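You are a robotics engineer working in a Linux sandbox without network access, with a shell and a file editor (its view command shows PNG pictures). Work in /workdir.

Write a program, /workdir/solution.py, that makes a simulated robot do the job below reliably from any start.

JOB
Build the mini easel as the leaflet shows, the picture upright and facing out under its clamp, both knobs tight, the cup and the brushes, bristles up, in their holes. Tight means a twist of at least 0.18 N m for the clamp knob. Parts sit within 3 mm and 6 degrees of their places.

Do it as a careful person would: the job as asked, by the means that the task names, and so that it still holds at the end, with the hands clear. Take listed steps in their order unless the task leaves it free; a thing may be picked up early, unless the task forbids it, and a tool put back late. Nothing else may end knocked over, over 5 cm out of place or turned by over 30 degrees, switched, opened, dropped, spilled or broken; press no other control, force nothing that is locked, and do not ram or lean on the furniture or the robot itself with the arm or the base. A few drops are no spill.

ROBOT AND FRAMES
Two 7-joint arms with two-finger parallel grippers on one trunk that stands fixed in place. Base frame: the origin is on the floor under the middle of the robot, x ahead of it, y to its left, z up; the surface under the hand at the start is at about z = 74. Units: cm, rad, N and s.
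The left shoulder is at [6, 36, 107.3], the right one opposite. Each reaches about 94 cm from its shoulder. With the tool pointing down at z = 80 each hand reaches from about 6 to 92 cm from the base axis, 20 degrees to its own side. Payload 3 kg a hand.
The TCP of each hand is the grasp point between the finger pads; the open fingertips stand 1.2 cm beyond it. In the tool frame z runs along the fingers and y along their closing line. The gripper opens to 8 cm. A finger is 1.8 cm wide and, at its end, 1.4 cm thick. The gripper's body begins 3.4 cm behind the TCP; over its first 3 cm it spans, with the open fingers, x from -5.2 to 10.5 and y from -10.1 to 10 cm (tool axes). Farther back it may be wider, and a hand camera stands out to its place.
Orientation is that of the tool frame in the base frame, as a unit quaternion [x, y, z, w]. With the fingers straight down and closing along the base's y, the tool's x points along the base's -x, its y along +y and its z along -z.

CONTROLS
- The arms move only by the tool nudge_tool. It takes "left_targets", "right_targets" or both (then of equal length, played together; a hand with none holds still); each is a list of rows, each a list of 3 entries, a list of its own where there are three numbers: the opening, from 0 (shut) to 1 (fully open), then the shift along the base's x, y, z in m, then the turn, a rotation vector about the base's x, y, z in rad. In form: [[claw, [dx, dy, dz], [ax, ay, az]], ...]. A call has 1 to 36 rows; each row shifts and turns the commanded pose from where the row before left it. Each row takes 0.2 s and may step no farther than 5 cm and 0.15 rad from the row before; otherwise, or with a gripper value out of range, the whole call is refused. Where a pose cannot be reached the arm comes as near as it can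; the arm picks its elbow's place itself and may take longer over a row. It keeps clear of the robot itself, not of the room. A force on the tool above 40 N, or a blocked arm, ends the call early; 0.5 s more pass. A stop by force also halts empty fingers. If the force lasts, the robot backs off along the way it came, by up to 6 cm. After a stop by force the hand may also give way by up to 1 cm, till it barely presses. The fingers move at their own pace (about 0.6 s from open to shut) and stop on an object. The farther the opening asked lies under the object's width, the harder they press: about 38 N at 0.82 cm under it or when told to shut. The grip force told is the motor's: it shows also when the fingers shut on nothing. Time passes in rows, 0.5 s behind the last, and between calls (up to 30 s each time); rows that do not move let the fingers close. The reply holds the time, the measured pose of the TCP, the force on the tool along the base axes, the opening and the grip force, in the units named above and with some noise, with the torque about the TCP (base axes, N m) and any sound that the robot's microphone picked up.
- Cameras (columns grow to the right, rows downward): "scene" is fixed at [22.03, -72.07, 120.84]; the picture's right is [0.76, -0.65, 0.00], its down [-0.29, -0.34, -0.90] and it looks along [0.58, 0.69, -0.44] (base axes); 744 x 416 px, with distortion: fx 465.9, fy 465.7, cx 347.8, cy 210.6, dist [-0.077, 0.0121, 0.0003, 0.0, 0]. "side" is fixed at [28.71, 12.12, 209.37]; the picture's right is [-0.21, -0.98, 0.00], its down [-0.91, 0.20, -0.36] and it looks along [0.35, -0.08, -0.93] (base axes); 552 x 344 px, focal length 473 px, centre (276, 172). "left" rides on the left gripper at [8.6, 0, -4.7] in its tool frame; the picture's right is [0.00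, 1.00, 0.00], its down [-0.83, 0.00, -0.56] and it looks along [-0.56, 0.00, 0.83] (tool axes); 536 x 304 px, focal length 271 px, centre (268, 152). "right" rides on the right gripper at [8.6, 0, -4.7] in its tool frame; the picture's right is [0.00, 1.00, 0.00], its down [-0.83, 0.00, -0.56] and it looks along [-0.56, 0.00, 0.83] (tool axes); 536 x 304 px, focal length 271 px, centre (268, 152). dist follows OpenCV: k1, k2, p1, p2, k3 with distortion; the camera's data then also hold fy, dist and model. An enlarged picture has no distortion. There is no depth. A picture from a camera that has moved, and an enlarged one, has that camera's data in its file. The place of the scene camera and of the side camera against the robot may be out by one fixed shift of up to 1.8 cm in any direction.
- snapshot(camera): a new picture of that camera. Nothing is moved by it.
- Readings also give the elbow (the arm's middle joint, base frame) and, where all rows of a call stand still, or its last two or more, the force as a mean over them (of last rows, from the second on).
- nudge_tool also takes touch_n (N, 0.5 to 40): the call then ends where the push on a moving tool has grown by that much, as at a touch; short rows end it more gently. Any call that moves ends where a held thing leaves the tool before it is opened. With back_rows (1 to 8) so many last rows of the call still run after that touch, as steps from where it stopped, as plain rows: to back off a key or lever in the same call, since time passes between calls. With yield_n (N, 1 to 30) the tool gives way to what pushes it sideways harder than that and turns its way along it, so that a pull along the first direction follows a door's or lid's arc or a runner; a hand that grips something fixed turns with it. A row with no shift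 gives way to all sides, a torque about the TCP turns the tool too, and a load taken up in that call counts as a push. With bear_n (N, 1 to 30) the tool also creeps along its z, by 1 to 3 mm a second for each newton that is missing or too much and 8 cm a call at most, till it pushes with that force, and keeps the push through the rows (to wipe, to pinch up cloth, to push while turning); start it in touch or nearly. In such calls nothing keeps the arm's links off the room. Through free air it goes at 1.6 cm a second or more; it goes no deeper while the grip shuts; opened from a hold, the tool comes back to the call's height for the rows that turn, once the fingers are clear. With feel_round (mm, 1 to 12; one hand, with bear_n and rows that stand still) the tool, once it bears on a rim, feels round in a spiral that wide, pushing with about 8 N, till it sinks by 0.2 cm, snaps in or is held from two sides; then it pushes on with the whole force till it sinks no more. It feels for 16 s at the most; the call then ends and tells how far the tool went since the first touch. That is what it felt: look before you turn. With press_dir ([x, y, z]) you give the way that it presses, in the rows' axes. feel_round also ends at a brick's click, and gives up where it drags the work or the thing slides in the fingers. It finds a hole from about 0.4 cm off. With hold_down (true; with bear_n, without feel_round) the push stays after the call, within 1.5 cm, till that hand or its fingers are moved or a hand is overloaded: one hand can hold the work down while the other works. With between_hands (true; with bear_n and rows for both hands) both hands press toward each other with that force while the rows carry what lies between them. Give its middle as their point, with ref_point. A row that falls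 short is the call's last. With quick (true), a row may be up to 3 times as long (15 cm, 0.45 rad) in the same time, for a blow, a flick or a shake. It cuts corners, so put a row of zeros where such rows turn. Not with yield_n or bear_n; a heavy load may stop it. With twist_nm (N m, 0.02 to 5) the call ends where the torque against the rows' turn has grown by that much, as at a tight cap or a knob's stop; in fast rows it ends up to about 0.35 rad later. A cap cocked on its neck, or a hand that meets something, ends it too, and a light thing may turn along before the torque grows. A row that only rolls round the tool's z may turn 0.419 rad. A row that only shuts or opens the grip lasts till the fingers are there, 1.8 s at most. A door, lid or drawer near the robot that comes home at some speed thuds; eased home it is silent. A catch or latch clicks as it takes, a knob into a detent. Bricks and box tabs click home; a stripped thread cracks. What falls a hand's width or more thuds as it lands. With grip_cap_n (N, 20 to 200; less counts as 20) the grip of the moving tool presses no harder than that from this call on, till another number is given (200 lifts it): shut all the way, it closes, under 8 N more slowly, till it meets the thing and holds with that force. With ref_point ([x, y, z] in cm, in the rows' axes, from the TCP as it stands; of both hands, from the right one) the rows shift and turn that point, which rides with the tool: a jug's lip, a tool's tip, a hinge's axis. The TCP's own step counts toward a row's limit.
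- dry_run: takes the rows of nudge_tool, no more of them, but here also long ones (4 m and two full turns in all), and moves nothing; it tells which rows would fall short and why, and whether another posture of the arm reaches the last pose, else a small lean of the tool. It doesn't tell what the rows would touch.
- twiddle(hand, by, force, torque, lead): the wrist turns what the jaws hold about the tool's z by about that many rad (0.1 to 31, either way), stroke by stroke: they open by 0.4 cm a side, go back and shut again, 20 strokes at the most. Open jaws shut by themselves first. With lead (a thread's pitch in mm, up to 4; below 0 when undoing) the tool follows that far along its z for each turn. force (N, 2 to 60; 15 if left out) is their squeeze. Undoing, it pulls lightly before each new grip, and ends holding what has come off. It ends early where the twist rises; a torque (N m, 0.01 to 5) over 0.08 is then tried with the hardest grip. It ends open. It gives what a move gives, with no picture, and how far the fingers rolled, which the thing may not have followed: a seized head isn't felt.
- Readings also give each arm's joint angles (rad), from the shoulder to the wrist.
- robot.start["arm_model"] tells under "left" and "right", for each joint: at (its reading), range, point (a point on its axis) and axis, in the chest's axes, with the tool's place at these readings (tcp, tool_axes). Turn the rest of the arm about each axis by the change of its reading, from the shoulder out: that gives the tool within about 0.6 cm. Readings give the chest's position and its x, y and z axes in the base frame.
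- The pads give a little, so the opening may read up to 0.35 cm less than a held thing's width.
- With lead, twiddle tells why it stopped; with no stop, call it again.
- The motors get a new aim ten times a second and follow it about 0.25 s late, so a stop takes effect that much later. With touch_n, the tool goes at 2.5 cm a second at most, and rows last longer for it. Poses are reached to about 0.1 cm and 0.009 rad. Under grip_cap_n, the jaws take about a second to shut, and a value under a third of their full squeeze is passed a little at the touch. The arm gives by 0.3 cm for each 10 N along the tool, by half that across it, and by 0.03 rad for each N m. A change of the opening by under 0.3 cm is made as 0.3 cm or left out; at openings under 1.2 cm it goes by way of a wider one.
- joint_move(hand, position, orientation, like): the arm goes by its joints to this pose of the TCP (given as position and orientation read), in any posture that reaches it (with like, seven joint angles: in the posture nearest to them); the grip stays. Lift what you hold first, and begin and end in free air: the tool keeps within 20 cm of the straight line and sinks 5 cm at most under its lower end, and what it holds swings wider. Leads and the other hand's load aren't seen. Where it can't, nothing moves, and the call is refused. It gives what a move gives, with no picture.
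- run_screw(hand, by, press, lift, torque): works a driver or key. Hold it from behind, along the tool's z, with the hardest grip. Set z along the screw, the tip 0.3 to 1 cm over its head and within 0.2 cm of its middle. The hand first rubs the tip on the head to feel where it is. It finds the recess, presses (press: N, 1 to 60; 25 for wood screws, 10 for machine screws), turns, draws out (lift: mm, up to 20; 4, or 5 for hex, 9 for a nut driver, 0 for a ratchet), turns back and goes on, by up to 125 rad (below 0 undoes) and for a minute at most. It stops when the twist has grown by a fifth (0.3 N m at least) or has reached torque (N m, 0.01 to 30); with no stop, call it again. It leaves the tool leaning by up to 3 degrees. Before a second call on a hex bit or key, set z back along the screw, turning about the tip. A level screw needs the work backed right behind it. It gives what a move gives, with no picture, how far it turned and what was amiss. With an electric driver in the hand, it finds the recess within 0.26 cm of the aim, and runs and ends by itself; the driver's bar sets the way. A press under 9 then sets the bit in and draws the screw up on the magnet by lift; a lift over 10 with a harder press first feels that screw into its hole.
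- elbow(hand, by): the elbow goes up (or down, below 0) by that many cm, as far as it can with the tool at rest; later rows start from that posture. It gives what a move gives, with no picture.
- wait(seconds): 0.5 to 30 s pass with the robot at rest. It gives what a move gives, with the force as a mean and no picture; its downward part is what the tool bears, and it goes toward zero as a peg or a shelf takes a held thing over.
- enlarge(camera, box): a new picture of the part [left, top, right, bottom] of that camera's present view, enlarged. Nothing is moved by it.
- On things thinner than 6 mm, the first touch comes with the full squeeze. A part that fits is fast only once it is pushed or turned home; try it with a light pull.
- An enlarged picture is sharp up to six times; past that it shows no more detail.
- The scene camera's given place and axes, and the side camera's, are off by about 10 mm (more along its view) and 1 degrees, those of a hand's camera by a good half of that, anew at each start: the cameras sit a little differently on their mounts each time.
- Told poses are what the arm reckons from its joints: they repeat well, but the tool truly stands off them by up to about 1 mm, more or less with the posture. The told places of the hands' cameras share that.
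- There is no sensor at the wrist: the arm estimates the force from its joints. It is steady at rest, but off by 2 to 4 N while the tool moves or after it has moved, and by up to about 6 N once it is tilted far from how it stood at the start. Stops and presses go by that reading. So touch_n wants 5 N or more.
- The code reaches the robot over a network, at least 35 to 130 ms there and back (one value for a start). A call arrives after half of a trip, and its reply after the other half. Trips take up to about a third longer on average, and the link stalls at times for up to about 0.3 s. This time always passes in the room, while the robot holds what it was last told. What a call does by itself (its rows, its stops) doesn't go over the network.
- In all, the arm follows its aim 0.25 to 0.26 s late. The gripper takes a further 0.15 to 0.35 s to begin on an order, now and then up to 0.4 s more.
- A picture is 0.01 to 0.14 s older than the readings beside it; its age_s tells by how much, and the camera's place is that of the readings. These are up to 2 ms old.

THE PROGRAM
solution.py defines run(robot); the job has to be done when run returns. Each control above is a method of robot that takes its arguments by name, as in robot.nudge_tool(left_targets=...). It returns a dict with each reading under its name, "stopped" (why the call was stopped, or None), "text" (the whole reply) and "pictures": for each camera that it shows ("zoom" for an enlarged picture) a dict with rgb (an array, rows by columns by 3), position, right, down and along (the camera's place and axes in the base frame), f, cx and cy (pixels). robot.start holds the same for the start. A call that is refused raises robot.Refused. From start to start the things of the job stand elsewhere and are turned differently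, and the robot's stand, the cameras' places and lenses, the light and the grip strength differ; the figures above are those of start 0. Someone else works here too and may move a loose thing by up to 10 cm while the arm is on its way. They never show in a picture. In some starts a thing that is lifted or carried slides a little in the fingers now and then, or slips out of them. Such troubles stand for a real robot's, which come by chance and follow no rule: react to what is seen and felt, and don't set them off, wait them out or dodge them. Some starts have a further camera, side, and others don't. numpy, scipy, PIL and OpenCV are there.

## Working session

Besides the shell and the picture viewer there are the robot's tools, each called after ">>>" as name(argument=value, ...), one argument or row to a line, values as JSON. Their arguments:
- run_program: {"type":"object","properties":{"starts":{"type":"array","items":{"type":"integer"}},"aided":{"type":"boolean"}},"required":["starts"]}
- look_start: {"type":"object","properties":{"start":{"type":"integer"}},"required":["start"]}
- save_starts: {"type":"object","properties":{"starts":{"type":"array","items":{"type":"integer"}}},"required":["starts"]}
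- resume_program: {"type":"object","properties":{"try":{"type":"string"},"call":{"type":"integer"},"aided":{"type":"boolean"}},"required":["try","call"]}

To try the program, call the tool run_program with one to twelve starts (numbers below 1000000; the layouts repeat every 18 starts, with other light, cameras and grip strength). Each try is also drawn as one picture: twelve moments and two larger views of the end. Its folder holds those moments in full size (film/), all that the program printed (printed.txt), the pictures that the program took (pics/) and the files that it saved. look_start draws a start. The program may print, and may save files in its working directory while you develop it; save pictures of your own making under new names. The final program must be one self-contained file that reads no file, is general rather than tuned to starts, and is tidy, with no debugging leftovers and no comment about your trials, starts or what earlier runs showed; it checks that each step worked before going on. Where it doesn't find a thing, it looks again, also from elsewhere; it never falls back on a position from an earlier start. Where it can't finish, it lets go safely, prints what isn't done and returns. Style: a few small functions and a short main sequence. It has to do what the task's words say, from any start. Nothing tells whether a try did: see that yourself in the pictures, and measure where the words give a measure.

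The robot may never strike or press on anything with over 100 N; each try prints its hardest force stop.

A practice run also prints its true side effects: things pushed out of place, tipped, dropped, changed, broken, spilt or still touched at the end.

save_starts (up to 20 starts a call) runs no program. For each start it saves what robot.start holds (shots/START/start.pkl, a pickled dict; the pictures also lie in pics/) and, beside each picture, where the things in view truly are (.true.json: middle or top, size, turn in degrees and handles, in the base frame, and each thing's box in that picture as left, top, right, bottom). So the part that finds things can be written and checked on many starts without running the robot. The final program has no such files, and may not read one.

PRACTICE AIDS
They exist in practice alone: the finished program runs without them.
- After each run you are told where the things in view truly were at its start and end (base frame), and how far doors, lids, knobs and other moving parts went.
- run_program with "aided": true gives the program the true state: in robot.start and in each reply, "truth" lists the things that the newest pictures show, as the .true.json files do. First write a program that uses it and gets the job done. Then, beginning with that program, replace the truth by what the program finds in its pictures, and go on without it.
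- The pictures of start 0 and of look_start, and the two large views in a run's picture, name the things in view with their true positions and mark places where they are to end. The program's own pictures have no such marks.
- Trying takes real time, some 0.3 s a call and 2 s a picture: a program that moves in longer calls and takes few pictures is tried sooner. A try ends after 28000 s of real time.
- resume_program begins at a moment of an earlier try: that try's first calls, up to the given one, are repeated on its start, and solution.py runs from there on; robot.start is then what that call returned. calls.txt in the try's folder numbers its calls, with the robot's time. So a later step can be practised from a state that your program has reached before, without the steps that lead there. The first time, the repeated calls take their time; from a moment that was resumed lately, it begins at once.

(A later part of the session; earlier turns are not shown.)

```bash
cd /workdir && wc -l src/*.py dev.py && cat src/1_*.py src/2_*.py
```

```text
  269 src/1_shapes.py
  142 src/2_vision.py
  207 src/3_arm.py
  258 src/4_find.py
  222 src/5_plan.py
  187 src/6_measure.py
  294 src/7_job.py
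  125 dev.py
 1704 total
"""Builds the mini easel with two arms and their hand cameras.

Lengths are in cm, poses are 4 x 4 matrices in the robot's base frame. Every part has an
edge model that is fitted to the pictures: on the table, in the fingers and in its seat.
"""
from collections import namedtuple
from contextlib import suppress
from functools import cache
from itertools import islice, product

import cv2
import numpy as np
from numpy import pi
from numpy.linalg import inv, norm
from scipy.ndimage import map_coordinates
from scipy.spatial.transform import Rotation


class Trouble(Exception):
    """A step did not work."""


# ---------------------------------------------------------------- frames

def frame(at=(0, 0, 0), turn=(0, 0, 0)):
    """A pose from a place and a rotation vector, or many from rows of them."""
    pose = np.tile(np.eye(4), (*np.broadcast(at, turn).shape[:-1], 1, 1))
    pose[..., :3, :3] = Rotation.from_rotvec(turn).as_matrix()
    pose[..., :3, 3] = at
    return pose


def shift(x=0.0, y=0.0, z=0.0):
    return frame((x, y, z))


def turned(x=0.0, y=0.0, z=0.0):
    return frame(turn=(x, y, z))


def apply(pose, points):
    return np.asarray(points, float) @ pose[:3, :3].T + pose[:3, 3]


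def apply_each(poses, points):
    return points @ poses[:, :3, :3].swapaxes(1, 2) + poses[:, None, :3, 3]


def turn_of(pose):
    return Rotation.from_matrix(pose[:3, :3]).as_rotvec()


def unit(vectors):
    return vectors / (norm(vectors, axis=-1, keepdims=True) + 1e-12)


def dot(a, b):
    return (a * b).sum(-1, keepdims=True)


def heading(pose):
    return np.arctan2(pose[1, 0], pose[0, 0])


def tilt(pose):
    return np.arccos(np.clip(pose[2, 2], -1, 1))


def wrap(angle):
    return (angle + pi) % (2 * pi) - pi


def gap(a, b):
    """Distance and angle between two poses."""
    return norm(a[:3, 3] - b[:3, 3]), norm(turn_of(inv(a) @ b))


def box_distance(local, box):
    box = np.array(box, "f4")
    return np.sqrt(sum(np.maximum(abs(local[..., i] - box[i].mean()) - np.ptp(box[i]) / 2, 0) ** 2
                       for i in range(3)).min(-1))


DOWN = np.diag([-1.0, 1.0, -1.0, 1.0])


def tool_at(point, yaw=0.0, lean=0.0):
    """Fingers down at a point; a positive lean swings their tips away from the camera."""
    return frame(point, (0, 0, yaw)) @ turned(y=-lean) @ DOWN


# ---------------------------------------------------------------- the parts

class Shape:
    """Points on a part's edges (for the pictures), its convex solids, and points on its skin."""

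    def __init__(self, spacing=0.25):
        self.spacing = spacing
        self.edge, self.way, self.skin = np.zeros((3, 0, 3))
        self.solids, self.corners, self.tubes = [], [], []

    def line(self, a, b):
        a, b = np.asarray(a, float), np.asarray(b, float)
        count = int(np.clip(norm(b - a) / self.spacing, 2, 36))
        self.edge = np.vstack([self.edge, np.linspace(a, b, count + 2)[1:-1]])
        self.way = np.vstack([self.way, np.tile((b - a) / norm(b - a), (count, 1))])

    def loop(self, corners):
        for a, b in zip(corners, np.roll(corners, -1, 0)):
            self.line(a, b)
        return self

    def square(self, middle, width, pose=np.eye(4)):
        return self.loop(apply(pose, np.c_[polygon(4, width / 2 ** 0.5, pi / 4), np.zeros(4)] + middle))

    def ring(self, middle, radius):
        spokes = np.pad(polygon(int(np.clip(50 * radius, 16, 48)), 1.0), ((0, 0), (0, 1)))
        self.edge = np.vstack([self.edge, middle + radius * spokes])
        self.way = np.vstack([self.way, np.cross([0, 0, 1], spokes)])
        return self

    def prism(self, outline, z, pose=np.eye(4), edges="low top side"):
        low, top = (apply(pose, np.c_[outline, np.full(len(outline), h)]) for h in z)
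        for name, corners in (("low", low), ("top", top)):
            if name in edges:
                self.loop(corners)
        if "side" in edges:
            for a, b in zip(low, top):
                self.line(a, b)
        up, after = pose[:3, 2], np.roll(low, -1, 0)
        out = np.cross(after - low, up)
        out /= norm(out, axis=1)[:, None]
        self.solids.append((np.vstack([out, up, -up]), np.r_[(out * low).sum(1), up @ top[0], -up @ low[0]]))
        self.corners.append(np.vstack([low, top]))
        rim = np.vstack([np.linspace(a, b, int(norm(b - a) / 1.5) + 1, endpoint=False) for a, b in zip(low, after)])
        levels = np.linspace(0, z[1] - z[0], int((z[1] - z[0]) / 1.5) + 2)
        lid = top.mean(0) + (rim[::3] - low.mean(0)) / 2
        self.skin = np.vstack([self.skin, lid] + [rim + h * up for h in levels])
        return self

    def box(self, x, y, z, pose=np.eye(4), edges="low top side"):
        return self.prism([(x[1], y[1]), (x[0], y[1]), (x[0], y[0]), (x[1], y[0])], z, pose, edges)

    def tube(self, radius, z):
        self.tubes.append((radius, z))
        return self.prism(polygon(12, radius), z, edges="")

    @property
    def bounds(self):
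        return np.c_[self.skin.min(0), self.skin.max(0)]

    @property
    def middle(self):
        return self.bounds.mean(1)

    def outline(self, eye):
        """Edge points and their directions as seen from eye, with the flanks of round pieces."""
        points, ways = [self.edge], [self.way]
        for (radius, z), side in product(self.tubes, (1, -1)):
            angle = np.arctan2(eye[1], eye[0]) + side * np.arccos(min(0.99, radius / (norm(eye[:2]) + 1e-9)))
            heights = np.linspace(z[0], z[1], int((z[1] - z[0]) / self.spacing) + 2)[1:-1]
            points.append(np.c_[np.tile(polygon(1, radius, angle), (len(heights), 1)), heights])
            ways.append(np.tile([0.0, 0.0, 1.0], (len(heights), 1)))
        return np.vstack(points), np.vstack(ways)

    def hides(self, points, eye, swell=-0.03):
        hidden = np.zeros(len(points), bool)
        for normals, offsets in self.solids:
            slope = (eye - points) @ normals.T + 1e-12
            meets = (offsets + swell - points @ normals.T) / slope
            hidden |= np.where(slope < 0, meets, 0).max(1) < np.where(slope > 0, meets, 1).min(1)
        return hidden


def polygon(corners, radius, start=0.0):
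    angles = start + np.arange(corners) * 2 * pi / corners
    return radius * np.c_[np.cos(angles), np.sin(angles)]


def both(half):
    return -half, half


# Each part's origin is the middle of its underside; x runs along it and y toward its back.
BLOCK = frame((0, 3.365, 5.11), (-np.radians(10), 0, 0))   # top of the base's leaning socket block
RISER = BLOCK @ shift(z=-3.6)                               # midway between the posts' feet
TRAY = 3.35
CUP_HOLE = shift(6.2, -5.96, TRAY)
BRUSH_HOLES = shift(-8.0, -5.96, TRAY), shift(-3.5, -5.96, TRAY)
POST_X = -6.0, 6.0
POST_WOOD, POST_TIP = 20.7, 22.62
LEDGE_HOLES, CLAMP_HOLES = 1.0, 0.85
# The gripper's body and camera in the tool frame.
HAND = [(both(2.0), both(10.2), (-6, -3.4)), (both(2.7), both(10.4), (-11, -6)), (both(4.6), both(10.2), (-15, -11)),
        ((-5.2, 0), both(1.6), (-8.6, -4.2)), ((7.3, 11.3), both(1.5), (-8.4, -4.0)), ((2, 9), both(0.6), (-10.2, -6.6))]


def make_shapes():
    base = Shape(0.3).box(both(10), both(8.75), (0.3, 1.3))
    base.box(both(10), (-8.75, -3.27), (1.3, TRAY), edges="top side")
    base.box(both(8.5), both(1.7), (-3.5, 0), BLOCK, edges="top side").ring(CUP_HOLE[:3, 3], 2.06)
    ledge = Shape().box(both(8.5), both(2.6), (0, 1.2)).box(both(8.5), (-2.6, -2.02), (1.2, 1.88), edges="top side")
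    clamp = Shape().box(both(8.5), both(2.55), (0.5, 1.7))
    for lip in ((-2.55, -2.05), (2.05, 2.55)):
        clamp.box(both(8.5), lip, (0, 0.5), edges="low side")
    rail = Shape().box(both(8.5), both(1.2), (0, 1.2))
    for x, hole in zip(POST_X, BRUSH_HOLES):
        base.square((x, 0, -0.02), 1.63, BLOCK).ring(hole[:3, 3], 0.63)
        ledge.square((x, LEDGE_HOLES, 1.18), 1.69).square((x, LEDGE_HOLES, 0.02), 1.8)
        clamp.square((x, CLAMP_HOLES, 1.68), 1.69).square((x, CLAMP_HOLES, 0.52), 1.8)
        rail.ring((x, 0, 1.2), 0.53).ring((x, 0, 0), 0.53)
    post = Shape(0.12).box(both(0.8), both(0.8), (0.2, 20.1), edges="low side").square((0, 0, POST_WOOD), 1.24)
    for x, y in product((-1, 1), repeat=2):
        post.line((0.8 * x, 0.8 * y, 20.1), (0.62 * x, 0.62 * y, POST_WOOD))
    post.box(both(0.6), both(0.6), (20.1, POST_WOOD), edges="").tube(0.29, (POST_WOOD, POST_TIP - 0.1))
    post.ring((0, 0, POST_WOOD), 0.29).ring((0, 0, POST_TIP), 0.19)
    stand = Shape().box(both(6), both(3.5), (0, 0.6))
    for wall in ((-2.1, -0.9), (0.9, 2.1)):
        stand.box(both(6), wall, (0.6, 2.6), edges="top side")
    knob = Shape(0.15).prism(polygon(10, 1.4), (0.6, 1.9), edges="low top").tube(0.8, (0, 0.6))
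    knob.ring((0, 0, 1.9), 0.33).ring((0, 0, 0), 0.33).ring((0, 0, 0), 0.8)
    hand = Shape().tube(4.7, (-26, -15)).box(both(0.95), both(4.5), (-3.4, 1.2))
    for box in HAND:
        hand.box(*box)
    return dict(
        base=base, ledge=ledge, clamp=clamp, rail=rail, post=post, stand=stand, knob=knob, hand=hand,
        spacer=Shape(0.15).box(both(1.5), both(1.5), (0, 2.2)).square((0, 0, 2.18), 1.8).square((0, 0, 0.02), 1.8),
        cup=Shape(0.15).tube(2.0, (0, 4.8)).ring((0, 0, 4.8), 2.0).ring((0, 0, 4.8), 1.79).ring((0, 0, 0.1), 2.0),
        brush=Shape(0.2).tube(0.6, (0.4, 7.0)).tube(0.5, (9.45, 11.0)).ring((0, 0, 9.45), 0.5)
        .prism(polygon(8, 0.5), (7.0, 13.5), edges=""),
        canvas=Shape().box(both(7.5), both(0.8), (0, 11)),
        rack=Shape(0.3).box(both(10), both(3.5), (0, 3)),
        leaflet=Shape(1.0).box(both(21), (0, 0.1), (0, 29.7), turned(x=-0.47)).box(both(21), (3, 20), (0, 1), edges=""))


SHAPES = make_shapes()
NOWHERE = shift(x=-1000)


class Part:
    """A thing on the table. It rides with its holder: another part, a hand or nothing."""

    def __init__(self, kind, pose=NOWHERE, holder=None, seat=None):
        self.kind, self.shape, self.seat = kind, SHAPES[kind], seat
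        self.put(pose, holder)
        self.home = self.offset, holder

    def put(self, pose, holder=None):
        self.holder, self.offset = holder, inv(holder.pose) @ pose if holder else pose

    @property
    def pose(self):
        return self.holder.pose @ self.offset if self.holder else self.offset

    @property
    def skin(self):
        return apply(self.pose, self.shape.skin)

    @property
    def middle(self):
        return apply(self.pose, self.shape.middle)

    @property
    def fallen(self):
        return tilt(self.pose) > 0.3

    def distance(self, points):
        """How near these points come to the box around the part."""
        return box_distance(apply(inv(self.pose), points), self.shape.bounds)


# ---------------------------------------------------------------- fitting shapes to pictures

SHIFTS = np.array([step for step in product(range(-6, 7), repeat=2) if norm(step) <= 6]) / 6


def camera_pose(picture):
    axes = np.array([picture["right"], picture["down"], picture["along"]]).T
    return frame(picture["position"], Rotation.from_matrix(axes).as_rotvec())


def framed(camera, lens, points):
    focal, centre, size = lens
    seen = apply(inv(camera), points)
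    pixels = focal * seen[:, :2] / np.maximum(seen[:, 2:], 1e-3) + centre
    return (seen[:, 2] > 1) & (pixels > 3).all(1) & (pixels < size - 4).all(1)


def outlines(parts):
    return [(part.shape, part.pose) for part in parts]


def hidden(points, camera, blockers, swell=-0.03):
    behind = np.zeros(len(points), bool)
    for shape, pose in blockers:
        behind |= shape.hides(apply(inv(pose), points), apply(inv(pose), camera[:3, 3]), swell)
    return behind


class View:
    """A picture of a hand's camera with the tool's pose at that moment."""

    def __init__(self, arm, picture):
        self.arm, self.rgb, self.focal = arm, picture["rgb"], picture["f"]
        self.centre = np.array([picture["cx"], picture["cy"]]) - 0.5
        self.tool = camera_pose(picture) @ inv(arm.told_mount)
        self.tool[:3, 3] = arm.pose[:3, 3]
        self.fingers = finger_shape(arm.width)
        self.image = cv2.GaussianBlur(np.sqrt(self.rgb.astype("f4") / 255), (0, 0), 0.7)

    @property
    def camera(self):
        return self.tool @ self.arm.mount

    def pixels(self, seen):
        return self.focal * seen[..., :2] / np.maximum(seen[..., 2:], 1e-3) + self.centre

    def sample(self, image, pixels):
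        pixels = pixels.astype("f4")
        return cv2.remap(image, pixels[..., 0], pixels[..., 1], cv2.INTER_LINEAR, borderMode=cv2.BORDER_REPLICATE)

    def shows(self, points, blockers=()):
        """Which of these points lie in the picture with nothing known in front of them."""
        free = framed(self.camera, (self.focal, self.centre, np.array(self.rgb.shape[1::-1])), points)
        free[free] = ~hidden(points[free], self.camera, [(self.fingers, self.tool), *blockers])
        return free

    def nearest_edges(self, pixels, normals, reach):
        """Offset along each normal to a colour edge within reach, and that edge's strength.

        The points first vote for a common shift, so that they don't each take the edge next to theirs.
        """
        steps = np.arange(-np.ceil(reach) - 2, np.ceil(reach) + 2.1, 0.5)
        lines = pixels[:, None] + steps[:, None] * normals[:, None]
        along = normals[:, None, ::-1] * (1, -1)
        profile = sum(self.sample(self.image, lines + k * along) for k in (-2, 0, 2)) / 3
        slope, steps = norm(profile[:, 4:] - profile[:, :-4], axis=2), steps[3:-3]
        before, here, after = slope[:, :-2], slope[:, 1:-1], slope[:, 2:]
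        rows, offsets = np.arange(len(pixels)), reach * SHIFTS @ normals.T
        support = cv2.dilate(np.sqrt(here), np.ones((1, 1 + 2 * int(reach / 5))))
        votes = support[rows, np.clip(2 * (offsets - steps[0]) + 0.5, 0, len(steps) - 1).astype(int)].sum(1)
        common = offsets[np.argmax(votes * (1 - 0.05 * norm(SHIFTS, axis=1)))]
        merit = np.sqrt(here) * np.exp(-2 * ((steps - common[:, None]) / reach) ** 2) * ((here >= after) & (here > before))
        best = rows, merit.argmax(1)
        fine = 0.25 * (before - after)[best] / np.minimum((before - 2 * here + after)[best], -1e-9)
        return steps[best[1]] + np.clip(fine, -0.5, 0.5), here[best] * (merit[best] > 0)


def finger_shape(width):
    fingers = Shape()
    for y in ((width / 2 + 0.1, width / 2 + 2.1), (-width / 2 - 2.1, -width / 2 - 0.1)):
        fingers.box(both(1.1), y, (-3.4, 1.35), edges="")
    return fingers


def match_edges(view, shape, pose, reach, blockers):
    """For the visible edge points: place, the direction in space that the picture measures, miss and weight."""
    camera = view.camera
    points, ways = shape.outline(apply(inv(pose), camera[:3, 3]))
    points, ways = apply(pose, points), ways @ pose[:3, :3].T
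    free = view.shows(points, [(shape, pose), *blockers])
    if free.sum() < 4:
        return None
    points, ways = points[free], ways[free]
    seen = apply(inv(camera), points)
    pixels = view.pixels(seen)
    along = view.pixels(apply(inv(camera), points + 0.01 * ways)) - pixels
    normals = along[:, ::-1] * (-1, 1) / (norm(along, axis=1)[:, None] + 1e-9)
    window = max(2.0, reach * view.focal / np.median(seen[:, 2]))
    miss, strength = view.nearest_edges(pixels, normals, window)
    slope = view.focal / seen[:, 2:] * np.c_[normals, -(normals * seen[:, :2]).sum(1) / seen[:, 2]]
    unit = window / 3
    return points, slope @ camera[:3, :3].T / unit, miss / unit, np.clip((strength - 0.015) / 0.05, 0, 1)


def levers(points, slopes, pivot):
    """How the measured misses change when the points shift and turn with the pivot frame."""
    local = slopes @ pivot[:3, :3]
    return np.c_[local, np.cross(apply(inv(pivot), points), local)]


FLAT = (1, 1, 0, 0, 0, 0.3)                         # freedom of a part that lies on the table
MOUNT_PLAY = (1, 1, 1, 0.02, 0.02, 0.02)


def fit(shape, pose, views, play=FLAT, reach=0.6, pivot=None, blockers=(), calibrate=False):
    """Moves pose till the shape's edges lie on those in the views; gives it with the match of each edge point.

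    play is the doubt in the three shifts and turns of the pivot frame. With calibrate, the
    camera's seat on its hand is fitted as well.
    """
    pivot = pose if pivot is None else pivot
    stiffness = 1 / (np.r_[play, np.multiply(MOUNT_PLAY, calibrate)] + 1e-6) ** 2
    total = np.zeros(12)
    for window in np.geomspace(reach, 0.06, 8):
        found = [(v, match_edges(v, shape, pose, window, blockers)) for v in views]
        found = [(np.c_[levers(*m[:2], pivot), -levers(*m[:2], v.camera)], m[2], m[3]) for v, m in found if m]
        if not found:
            return pose, np.zeros(1)
        jacobian, miss, weight = (np.concatenate(column) for column in zip(*found))
        step = np.zeros(12)
        for _ in range(8):
            trust = 0.1 * weight / (1 + (miss - jacobian @ step) ** 2) ** 2
            step = np.linalg.solve(jacobian.T @ (jacobian * trust[:, None]) + np.diag(stiffness),
                                   jacobian.T @ (trust * miss) - stiffness * total)
        total += step
        moved = pivot @ frame(step[:3], step[3:6])
        pose, pivot = moved @ inv(pivot) @ pose, moved
        if calibrate:
            views[0].arm.mount = views[0].arm.mount @ frame(step[6:9], step[9:])
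    return pose, weight * (abs(miss - jacobian @ step) < 2)
```

```bash
cd /workdir && cat src/3_*.py src/4_*.py
```

```text
# ---------------------------------------------------------------- the arms

UPPER_ARM, FOREARM, WRIST_BACK, WRIST_OUT = 32.66, 39.28, 20.7, 8.8
BERTH = 3.0                                         # room that a travelling arm likes to have


def finger_boxes(opening):
    return [(both(0.95), sorted(side * (opening / 2 + np.array(y))), z)
            for side in (1, -1) for y, z in (((0, 1.5), (-1, 1.2)), ((0, 2.6), (-3.4, -1)))]


def link_distance(points, a, b):
    """Least distance of the points from each of the lines a to b."""
    offset, line = points - a[:, None].astype("f4"), (b - a).astype("f4")[:, None]
    share = np.clip((offset * line).sum(2) / (line ** 2).sum(2), 0, 1)
    return norm(offset - share[..., None] * line, axis=2).min(1)


class Arm:
    """One arm: its readings, its commanded pose, its camera, and where it can go."""

    def __init__(self, robot, name, bench):
        self.robot, self.name, self.bench, self.side = robot, name, bench, 1 if name == "left" else -1
        start, picture = robot.start, robot.start["pictures"][name]
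        model = start["arm_model"][name]
        self.shoulder = np.add(model["point"][0], start["chest position"])
        self.mid_twist = self.side * np.mean(model["range"][6])
        tool = frame(np.add(model["tcp"], start["chest position"]),
                     Rotation.from_matrix(np.transpose(model["tool_axes"])).as_rotvec())
        self.told_mount = inv(tool) @ camera_pose(picture)
        self.mount = self.told_mount.copy()
        self.lens = picture["f"], np.array([picture["cx"], picture["cy"]]), np.array(picture["rgb"].shape[1::-1])
        self.read(start)
        self.aim, self.claw, self.hand = self.pose, 1.0, Part("hand", self.pose, self)

    def read(self, reply):
        self.pose = frame(reply[self.name + "_position"],
                          Rotation.from_quat(reply[self.name + "_orientation"]).as_rotvec())
        self.force = np.array(reply[self.name + "_ft_force"])
        self.width = reply[self.name + "_gripper_width"]
        return reply

    @property
    def load(self):
        return next((part for part in self.bench.parts if part.holder is self), None)

    @property
    def partner(self):
        return self.bench.arms[self.name == "left"]

    @property
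    def empty(self):
        return self.width < 0.3

    def bearing(self, point):
        return np.arctan2(*(point - self.shoulder)[1::-1])

    def skeleton(self, tools):
        """Elbow and wrist at these tool poses, and the ease of each: over 0 is in reach, 1 is comfortable."""
        along = tools[:, :3, 2]
        hub = tools[:, :3, 3] - WRIST_BACK * along
        ahead = (hub - self.shoulder) * (1, 1, 0)
        out = ahead = unit(ahead - dot(ahead, along) * along)
        for _ in range(2):
            wrist = hub - WRIST_OUT * out
            span, ray = norm(wrist - self.shoulder, axis=1), unit(wrist - self.shoulder)
            up = unit((0, 0, 1) - ray[:, 2:] * ray)
            dip = np.arccos(np.clip((FOREARM ** 2 + span ** 2 - UPPER_ARM ** 2) / (2 * FOREARM * span), -1, 1))[:, None]
            elbow = wrist - FOREARM * (np.cos(dip) * ray - np.sin(dip) * up)
            forearm = np.cos(dip + 0.21) * ray - np.sin(dip + 0.21) * up
            bend = dot(forearm, ahead)
            out = unit(forearm - dot(forearm, along) * along + np.maximum(0, 0.2 - bend) * ahead)
        twist = np.arctan2(-dot(out, tools[:, :3, 1]), -dot(out, tools[:, :3, 0]))[:, 0]
        ease = [(71 - span) / 4, (span - 17) / 12, (bend[:, 0] + 0.55) / 0.9, (2.6 - abs(wrap(twist - self.mid_twist))) / 0.5]
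        return elbow, wrist, np.min(ease, axis=0)

    def room(self, tools, parts, opening, load=None):
        """The arm's least distance from these parts, the table and the wall at each tool pose."""
        tools = np.asarray(tools)
        points = np.vstack([part.skin for part in parts] + [NOWHERE[:3, 3]]).astype("f4")
        elbow, wrist, ease = self.skeleton(tools)
        bulge = 7.5 * unit(np.cross(tools[:, :3, 3] - wrist, tools[:, :3, 2]))
        room = [np.where(ease > 0, 99, -1), link_distance(points, wrist, elbow) - 7,
                link_distance(points, wrist + bulge, (wrist + bulge + elbow) / 2) - 5.5,
                link_distance(points, *(tools[:, :3, 3] - back * tools[:, :3, 2] for back in (15, 26))) - 4.7]
        near = (points > tools[:, :3, 3].min(0) - 28).all(1) & (points < tools[:, :3, 3].max(0) + 28).all(1)
        points = np.vstack([points[near], points[-1]])
        bodies = [(tools, HAND, 1), (tools, finger_boxes(opening), 15)]
        if load:
            bodies.append((tools @ load.offset, [load.shape.bounds], 1))
        for poses, boxes, low_scale in bodies:
            local = (points - poses[:, None, :3, 3].astype("f4")) @ poses[:, :3, :3].astype("f4")
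            room += [box_distance(local, box) for box in boxes]
            corners = apply_each(poses, np.vstack([list(product(*box)) for box in boxes]))
            room += [(corners[..., 2].min(1) - self.bench.table) * low_scale, self.bench.wall - corners[..., 0].max(1)]
        return np.min(room, axis=0)

    def split(self, pose):
        """A pose as place, tilt and yaw, the yaw within the range of the wrist."""
        tilt = unit(np.cross([0, 0, -1], pose[:3, 2])) * np.arccos(np.clip(-pose[2, 2], -1, 1))
        middle = self.bearing(pose[:3, 3]) + self.mid_twist
        return np.r_[pose[:3, 3], tilt, middle + wrap(heading(turned(*-tilt) @ pose @ DOWN) - middle)]

    def path(self, start, goals, step, gentle=True):
        """Poses along straight legs through the goals; gentle legs begin and end slowly."""
        poses = []
        for a, b in zip(map(self.split, [start, *goals]), map(self.split, goals)):
            count = max(norm((b - a)[:3]) / step, (norm((b - a)[3:6]) + abs(b - a)[6]) / 0.13, 0.1)
            shares = np.linspace(0, 1, int(np.ceil(count * (1.5 if gentle else 1))) + 1)[1:, None]
            shares = shares ** 2 * (3 - 2 * shares) if gentle else shares
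            poses += [frame(p[:3], p[3:6]) @ turned(z=p[6]) @ DOWN for p in a + shares * (b - a)]
        return poses

    def route(self, goal):
        """Way points to a goal that keep the arm and its load clear of everything."""
        start, load, dice = self.aim, self.load, np.random.default_rng(0)
        others = self.bench.others(load) + [self.partner.hand]
        routes = [[goal]]
        for height in max(start[2, 3], goal[2, 3]) + np.array([0, 5, 10, 16, 24]):
            routes.append([shift(z=height - end[2, 3]) @ end for end in (start, goal)] + [goal])
        for _ in range(40):
            routes.append([shift(*dice.uniform((-25, -12, 0), (3, 12, 25))) @ end for end in (start, goal)] + [goal])
        ends = self.room([start, goal], others, self.width, load)
        least, escape = 0.7 * np.clip(ends.min(), 0.2, 1.5), 2 * (ends[0] < 0.2)
        best, best_squeeze = None, np.inf
        for route in routes:
            room = self.room(self.path(start, route, 2.0, gentle=False), others, self.width, load)
            squeeze = (np.maximum(0, BERTH - room) ** 2).sum()
            if room[escape:].min(initial=least) >= least and squeeze < best_squeeze - 1:
                best, best_squeeze = route, squeeze
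            if best_squeeze < 1 + 6 * np.maximum(0, BERTH - room[[0, -1]]).sum() ** 2:
                break
        if best is None:
            raise Trouble(f"no clear way for the {self.name} hand")
        return best

    def rows(self, poses):
        return {self.name + "_targets": [[self.claw, ((b - a)[:3, 3] / 100).tolist(), turn_of(b @ inv(a)).tolist()]
                                         for a, b in zip([self.aim] + poses, poses)]}

    def play(self, poses, **options):
        """Sends the tool through these poses; gives the reason if the call was stopped."""
        for first in range(0, len(poses), 36):
            batch = poses[first:first + 36]
            stopped = self.read(self.robot.nudge_tool(**self.rows(batch), **options))["stopped"]
            off = gap(self.pose, batch[-1])
            self.aim = self.pose if stopped or off[0] > 0.2 or off[1] > 0.015 else batch[-1]
            if stopped or off[0] > 1 or off[1] > 0.05:
                return stopped or "out of reach"
        return None

    def go(self, *goals, step=1.5):
        if stopped := self.play(self.path(self.aim, goals, step)):
            raise Trouble(f"the {self.name} hand did not arrive: {stopped}")

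    def travel(self, goal):
        """Goes round everything to a goal, elbow high: one that has drifted aside winds up the shoulder."""
        distance, angle = gap(self.aim, goal)
        if distance > 15 or angle > 0.3:
            self.robot.elbow(hand=self.name, by=20)
        self.go(*self.route(goal), step=3.0 if self.load else 4.0)
        self.rest()

    def feel(self, goal, force=8):
        """Goes slowly toward a goal till it touches; tells whether it did."""
        return bool(self.play(self.path(self.aim, [goal], 0.25, gentle=False), touch_n=force))

    def bring(self, seat, force=8):
        """Shifts the load's origin to a seat's without turning; tells whether it touched on the way."""
        touched = self.feel(shift(*(seat - self.load.pose)[:3, 3]) @ self.aim, force)
        self.rest()
        return touched

    def grip(self, width, **options):
        self.claw = float(np.clip(width / 8, 0, 1))
        self.play([self.aim], **options)

    def rest(self, seconds=0.5):
        self.read(self.robot.wait(seconds=seconds))

    def park(self):
        self.travel(tool_at((38, 48 * self.side, self.bench.table + 38)))

    def look(self, points=None, margin=1.0):
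        """A picture of the resting hand's camera, enlarged to show these points."""
        if points is None:
            return View(self, self.robot.snapshot(camera=self.name)["pictures"][self.name])
        focal, centre, size = self.lens
        seen = apply(inv(self.pose @ self.mount), points)
        pixels = np.clip(focal * seen[:, :2] / np.maximum(seen[:, 2:], 1) + centre, 0, size)
        span = np.ptp(pixels, axis=0) + 2 * margin * focal / max(seen[:, 2].mean(), 1)
        half = size / 2 * np.clip((span / size).max(), 1 / 6, 1)
        middle = np.clip((pixels.min(0) + pixels.max(0)) / 2, half, size - half)
        box = np.r_[middle - half, middle + half].tolist()
        return View(self, self.robot.enlarge(camera=self.name, box=box)["pictures"]["zoom"])

    def sees(self, tool, points, blockers):
        """The share of the points that the camera would see from a tool pose."""
        camera, blockers = tool @ self.mount, [(finger_shape(self.width), tool), *blockers]
        return np.mean(framed(camera, self.lens, points) & ~hidden(points, camera, blockers))

    def vantage(self, point, distance, yaw, lean):
        """The tool pose from which the camera looks straight at a point."""
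        tool = tool_at((0, 0, 0), yaw, lean)
        return shift(*(point - apply(tool @ self.mount, (0, 0, distance)))) @ tool


# ---------------------------------------------------------------- finding things

# Colours as log(red / green), log(blue / green) and log(green), less those of the table top.
PALETTE = [("table", 0, 0, 0), ("table", 0, 0, -0.45), ("red", 0.95, 0.1, -1.1), ("blue", -0.1, 0.65, -0.95),
           ("wood", 0.4, -0.17, 0.2), ("wood", 0.53, -0.3, 0), ("wood", 0.57, -0.38, -0.45),
           ("dark", 0.42, -0.02, -0.35), ("dark", 0.54, -0.11, -0.6), ("dark", 0.42, -0.15, -1.25),
           ("black", 0.21, 0.15, -0.6), ("black", 0.22, 0.1, -1.2), ("white", 0.21, 0.12, 0.4), ("white", 0.2, 0.06, 0)]
# What each thing shows from above: patches as colour, middle, and half length and width (or a radius).
PATCHES = dict(
    base=[("wood", (0, 0, 2.2), (10, 8.75))],
    rack=[("black", (0, 0, 2.4), (10, 3.5)), ("wood", (-7.5, 0, 13), (0.8,)), ("wood", (-2, 0, 13), (0.8,))],
    stand=[("black", (0, -2.2, 1.2), (6, 1.3)), ("white", (0, 0, 11.2), (7.5, 0.8))],
    leaflet=[("white", (0, 2.5, 0.3), (21, 2.5)), ("white", (0, 6, 11), (20, 2)), ("table", (0, -1.2, 0), (21, 1.2)),
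             ("table", (-22.5, 0, 0), (1.2, 2)), ("table", (22.5, 0, 0), (1.2, 2))],
    ledge=[("wood", (0, 0, 1.2), (8.5, 2.6))],
    clamp=[("dark", (0, 0, 1.2), (8.5, 2.55))],
    rail=[("wood", (0, 0, 1.2), (8.5, 1.2))],
    cup=[("red", (0, 0, 2.4), (2.0,))],
    spacer=[("dark", (0, 0, 1.2), (1.5, 1.5))],
    knob=[("black", (0, 0, 1.2), (1.4,))])
COLOURS = dict({kind: patches[0][0] for kind, patches in PATCHES.items()}, post="wood", canvas="white", brush="blue")
FACES = frame(turn=pi / 2 * np.array([(0, 0, 0), (2, 0, 0), (1, 0, 0), (-1, 0, 0), (0, 1, 0), (0, -1, 0)]))
TURNS = dict(base=4, ledge=2, clamp=2, spacer=3)    # ways round that only the edges tell apart
CELL = 0.4
GRID = np.stack(np.meshgrid(np.arange(16, 120, CELL), np.arange(-72, 72, CELL), indexing="ij"), -1)


def tones(view):
    red, green, blue = np.log(cv2.GaussianBlur(view.rgb.astype("f4"), (0, 0), 0.8) + 4).transpose(2, 0, 1)
    return np.dstack([red - green, blue - green, green])


def table_tone(views):
    """The colour of the green top in one camera's pictures."""
    seen = np.vstack([tones(view)[::4, ::4].reshape(-1, 3) for view in views])
    greenness = -seen[:, 0] - seen[:, 1]
    return np.median(seen[greenness > np.percentile(greenness, 65)], axis=0)


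def mean_under(layer, stencil):
    return cv2.filter2D(layer, -1, stencil / stencil.sum())


class Survey:
    """Several views of the table, sorted by colour and laid over each other at any height."""

    def __init__(self, bench, views):
        self.bench, self.views, self.labels, self.open = bench, views, [], []
        for view in views:
            tone = tones(view) - table_tone([v for v in views if v.arm is view.arm])
            self.labels.append(np.argmin([norm((tone - entry[1:]) * (1, 1, 0.25), axis=2) for entry in PALETTE], 0))
            self.open.append(1 - covered(view, [(view.fingers, view.tool)]))
        self.green = self.layer("table", 0)[0]
        _, areas, sizes, _ = cv2.connectedComponentsWithStats((self.green > 0.5).astype("u1"))
        rim = cv2.convexHull(np.argwhere(areas == 1 + sizes[1:, 4].argmax())[:, ::-1].astype("i4"))
        self.top = cv2.erode(cv2.fillConvexPoly(np.zeros_like(self.green), rim, 1), np.ones((7, 7)))

    def blank(self, parts):
        """From now on, leaves out the pixels that these parts cover."""
        self.open = [mask * (1 - covered(view, outlines(parts))) for view, mask in zip(self.views, self.open)]

    def vote(self, images, points):
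        """Given an image for each view, their mean at the places where these points show."""
        total, count = 0, 0.3
        for view, image, mask in zip(self.views, images, self.open):
            pixels = view.pixels(apply(inv(view.camera), points)).astype("f4")
            total += cv2.remap(image * mask, pixels, None, cv2.INTER_LINEAR)
            count += cv2.remap(mask, pixels, None, cv2.INTER_LINEAR)
        return total / count

    def showing(self, colour):
        return [np.array([entry[0] == colour for entry in PALETTE], "f4")[label] for label in self.labels]

    def layer(self, colour, height):
        """For each cell at this height, the share of the views that show the colour, and anything but table."""
        points = np.dstack([GRID, np.full(GRID.shape[:2], self.bench.table + height)])
        return self.vote(self.showing(colour), points), self.vote([1 - bare for bare in self.showing("table")], points)

    def matches(self, kind):
        """The best poses for a thing's patches to show their colour, with bare table around it."""
        layers = [self.layer(colour, middle[2]) for colour, middle, _ in PATCHES[kind]]
        span = int(max(norm(middle[:2]) + norm(half) for _, middle, half in PATCHES[kind]) / CELL) + 5
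        offsets = np.moveaxis(np.mgrid[-span:span + 1, -span:span + 1, :1], 0, -1)[:, :, 0] * CELL
        best, best_yaw = np.zeros((2, *GRID.shape[:2]), "f4")
        for yaw in np.linspace(-pi, pi, 4 * (span // 2), endpoint=False):
            local = [(abs(apply(turned(z=-yaw), offsets) - middle)[..., :2], half) for _, middle, half in PATCHES[kind]]
            outside = [(at - half).max(2) if len(half) == 2 else norm(at, axis=2) - half for at, half in local]
            shown = [mean_under(layer[0] * self.top, cells < 0) for layer, cells in zip(layers, outside)]
            score = np.prod(np.maximum(shown, 0), axis=0) ** (1 / len(shown))
            score -= 0.8 * (kind != "leaflet") * mean_under(layers[0][1], abs(outside[0] - 1.2) < 0.6)
            best_yaw[score > best] = yaw
            best = np.maximum(best, score)
        peaks = np.argwhere((best > max(0.25, 0.75 * best.max())) & (best == cv2.dilate(best, np.ones((9, 9)))))
        found = [(best[i, j], frame((*GRID[i, j], self.bench.table), (0, 0, best_yaw[i, j]))) for i, j in peaks]
        return sorted(found, key=lambda entry: -entry[0])[:3]

    def refine(self, part, pose, reach, around):
        """Fits a part's edges in each of its three best views; gives the best pose and the mean match."""
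        points = apply(pose, part.shape.skin[::4])
        views = sorted(self.views, key=lambda v: norm((v.camera - pose)[:3, 3]) - 60 * v.shows(points, around).mean())
        fits = [fit(part.shape, pose, [view], FLAT, reach, frame(points.mean(0)), around) for view in views[:3]]
        return max(fits, key=lambda entry: entry[1].sum())[0], np.concatenate([match for _, match in fits]).mean()

    def locate(self, part, around):
        """Puts an upright part where its colours and edges are, if there is such a place."""
        turns = np.linspace(0, 2 * pi, TURNS.get(part.kind, 1), endpoint=False)
        fits = [(*self.refine(part, pose @ turned(z=turn), 3.0 if part.kind == "leaflet" else 1.0, around), score)
                for score, pose in self.matches(part.kind) for turn in turns]
        pose, match, score = max(fits, key=lambda entry: entry[1] + entry[2], default=(NOWHERE, 0, 0))
        part.put(pose if match > 0.4 else NOWHERE)

    def evidence(self, part):
        """Images that speak for a part where its colour shows, the more if unexplained, and against it on bare table."""
        alike = outlines(other for other in self.bench.others(part)
                         if COLOURS[other.kind] == COLOURS[part.kind] or other.kind == "leaflet")
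        return [0.1 + shown * (0.9 - 0.5 * covered(view, alike)) - 2 * bare
                for view, shown, bare in zip(self.views, self.showing(COLOURS[part.kind]), self.showing("table"))]

    def support(self, images, points):
        """How much the evidence speaks for these points; little under the table or far from the mishap."""
        far = np.maximum(0, norm(points[..., :2] - self.bench.mishap, axis=2) - 30) / 50
        return self.vote(images, points) - far - 3 * np.maximum(0, self.bench.table - points[..., 2])

    def cloud(self, images, radius, ruled_out):
        """Points, on the table or on known things, that mark the likeliest place for a thing of this size."""
        bench, dice, count = self.bench, self.bench.dice, 30000
        skins = np.vstack([part.skin for part in bench.parts if part.offset is not NOWHERE])
        points = np.stack([np.c_[dice.choice(GRID[bench.bare > 0], count), bench.table + dice.uniform(0.3, 3, count)],
                           dice.choice(skins, count) + dice.normal(0, 1.5, (count, 3))])
        strength = self.support(images, points) - 3 * (norm(points[:, :, None] - ruled_out, axis=3).min(2) < 2 + radius)
        best = np.argsort(-strength, axis=None)[:400]
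        points, weight = points.reshape(-1, 3)[best], np.exp(10 * strength.ravel()[best])
        together = norm(points[:, None] - points, axis=2) < 1 + radius
        weight *= together[np.argmax(together @ weight)]
        return dice.choice(points, (count, 6), p=weight / weight.sum()).mean(1)

    def guesses(self, part, ruled_out):
        """Different poses of a lost part, on any face, at the place where the views speak most for it."""
        dice, images = self.bench.dice, self.evidence(part)
        core = dice.permutation(part.shape.skin - part.shape.middle)[:48]
        core -= np.clip(core, -0.2, 0.2)
        count = len(cloud := self.cloud(images, core.max(), ruled_out))
        poses = (frame(cloud, dice.normal(0, 0.3, (count, 3)) * dice.integers(2, size=(count, 1)))
                 @ frame(turn=dice.uniform(-pi, pi, (count, 1)) * (0, 0, 1)) @ dice.choice(FACES, count)
                 @ frame(dice.choice(core, count) * dice.random((count, 1)) ** 3))
        poses = poses[np.argsort(-self.support(images, apply_each(poses, core)).clip(0).mean(1))[:300]]
        scores = np.full(300, -9.0)
        for step in np.r_[0, np.geomspace(1.2, 0.2, 80)]:
            at, turn = dice.normal(0, step, (2, 300, 3)) * (dice.random((2, 300, 3)) < 0.35)
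            others = poses @ frame(at, 0.1 * turn)
            new = self.support(images, apply_each(others, core)).mean(1)
            poses[new > scores], scores = others[new > scores], np.maximum(new, scores)
        return distinct(part, poses[np.argsort(-scores)] @ frame(-part.shape.middle))


def distinct(part, poses):
    """Those of the poses near the first that look different from all before them."""
    found, points = [], part.shape.skin[::5]
    for pose in poses:
        alike = apply_each(pose @ twins(part), points)
        near = norm(apply(pose, part.shape.middle) - apply(poses[0], part.shape.middle)) < 5
        if near and all(norm(alike - apply(other, points), axis=2).max(1).min() > 0.9 for other in found):
            found.append(pose)
    return found[:30]


def covered(view, things):
    mask = np.zeros(view.rgb.shape[:2], "f4")
    for shape, pose in things:
        for corners in shape.corners:
            seen = apply(inv(view.camera) @ pose, corners)
            if seen[:, 2].min() > 1:
                rim = cv2.convexHull(view.pixels(seen).round().astype("i4"))
                cv2.polylines(cv2.fillConvexPoly(mask, rim, 1), [rim], True, 1, 4)
    return mask


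def blooms(views, canvas):
    """How much strong colour the upper part of the canvas's front shows: a posy does, its stems or a back don't."""
    points = apply(canvas, list(product(np.linspace(-6, 6, 25), [-0.85], np.linspace(6, 9.5, 8))))
    shares = [0]
    for view in views:
        if view.shows(points, [(SHAPES["canvas"], canvas)]).mean() > 0.9:
            tone = view.sample(tones(view), view.pixels(apply(inv(view.camera), points))[None])[0, :, :2]
            shares.append(np.mean(norm(tone - np.median(tone, axis=0), axis=1) > 0.3))
    return max(shares)


# ---------------------------------------------------------------- the bench

# The leaflet's order, with each part's seat on the base.
SEATS = [("base", np.eye(4)), *(("post", RISER @ shift(x)) for x in POST_X[::-1]),
         *(("spacer", RISER @ shift(x, 0, 3.6)) for x in POST_X), ("ledge", RISER @ shift(0, -LEDGE_HOLES, 5.8)),
         ("canvas", RISER @ shift(0, -1.75, 7.0)), ("clamp", RISER @ shift(0, -CLAMP_HOLES, 17.5)),
         ("rail", RISER @ shift(0, 0, POST_WOOD)), *(("knob", RISER @ shift(x, 0, 21.9)) for x in POST_X),
         ("cup", CUP_HOLE @ shift(z=-1.95)), *(("brush", hole @ shift(z=-1.95)) for hole in BRUSH_HOLES)]
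LOOKOUTS = (36, 40, -0.4), (56, 44, -0.2), (74, 36, -0.15), (69, 9, -0.15), (52, 4, -0.3), (36, 12, -0.4)


class Bench:
    """The table, the things on it and the two arms."""

    def __init__(self, robot):
        self.table, self.wall, self.bare = 74.0, 92.0, None
        self.dice = np.random.default_rng(0)
        self.job = [Part(kind, seat=seat) for kind, seat in SEATS]
        self.fixtures = rack, stand, _ = [Part(kind) for kind in ("rack", "stand", "leaflet")]
        self.parts, self.base = self.job + self.fixtures, self.job[0]
        for part, x in zip(self.all("post") + self.all("brush"), (-7.5, -2, 3, 7.5)):
            part.put(rack.pose @ shift(x, 0, 0.4), rack)
        self.all("canvas")[0].put(stand.pose @ shift(z=0.6), stand)
        self.arms = [Arm(robot, name, self) for name in ("left", "right")]
        self.busy, self.begun, self.mishap = self.arms[0], False, None

    @property
    def missing(self):
        return [part for kind in COLOURS for part in self.all(kind) if part.offset is NOWHERE and kind != "leaflet"]

    def all(self, kind):
        return [part for part in self.parts if part.kind == kind]

    def others(self, *parts):
        return [part for part in self.parts if part not in parts]

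    def use(self, arm):
        """Only one arm is over the table at a time, unless the other holds something out to it."""
        if self.busy is not arm and not self.busy.load:
            self.busy.park()
        self.busy = arm

    def look_around(self, stray=0.0):
        views = []
        for arm in (self.busy, self.busy.partner):
            self.use(arm)
            for x, y, lean in LOOKOUTS + stray * self.dice.uniform(-1, 1, (len(LOOKOUTS), 3)) * (4, 6, 0.1):
                with suppress(Trouble):
                    arm.travel(tool_at((x, y * arm.side, self.table + 38), 0, lean))
                    views.append(arm.look())
        return views

    def find_all(self, views):
        """Checks that each loose thing is where it was, and seeks those that are not and cannot have fallen."""
        survey = Survey(self, views)
        loose = [part for kind in COLOURS for part in self.all(kind) if part.holder is None]
        for part in loose:
            pose, match = survey.refine(part, part.pose, 1.0, outlines(self.others(part)))
            part.put(pose if match > 0.6 else NOWHERE)
        for part in loose:
            if part.offset is NOWHERE and not (self.begun and part in self.job[1:]):
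                survey.blank(self.parts)
                survey.locate(part, outlines(self.others(part)))
        if not self.begun:
            survey.blank(self.parts)
            clutter = cv2.morphologyEx(1.0 * (survey.layer("table", 0)[1] > 0.6), cv2.MORPH_OPEN, np.ones((3, 3)))
            self.bare = cv2.distanceTransform((survey.top > clutter).astype("u1"), cv2.DIST_L2, 5) * CELL
            self.wall = GRID[survey.top > 0, 0].max()
```

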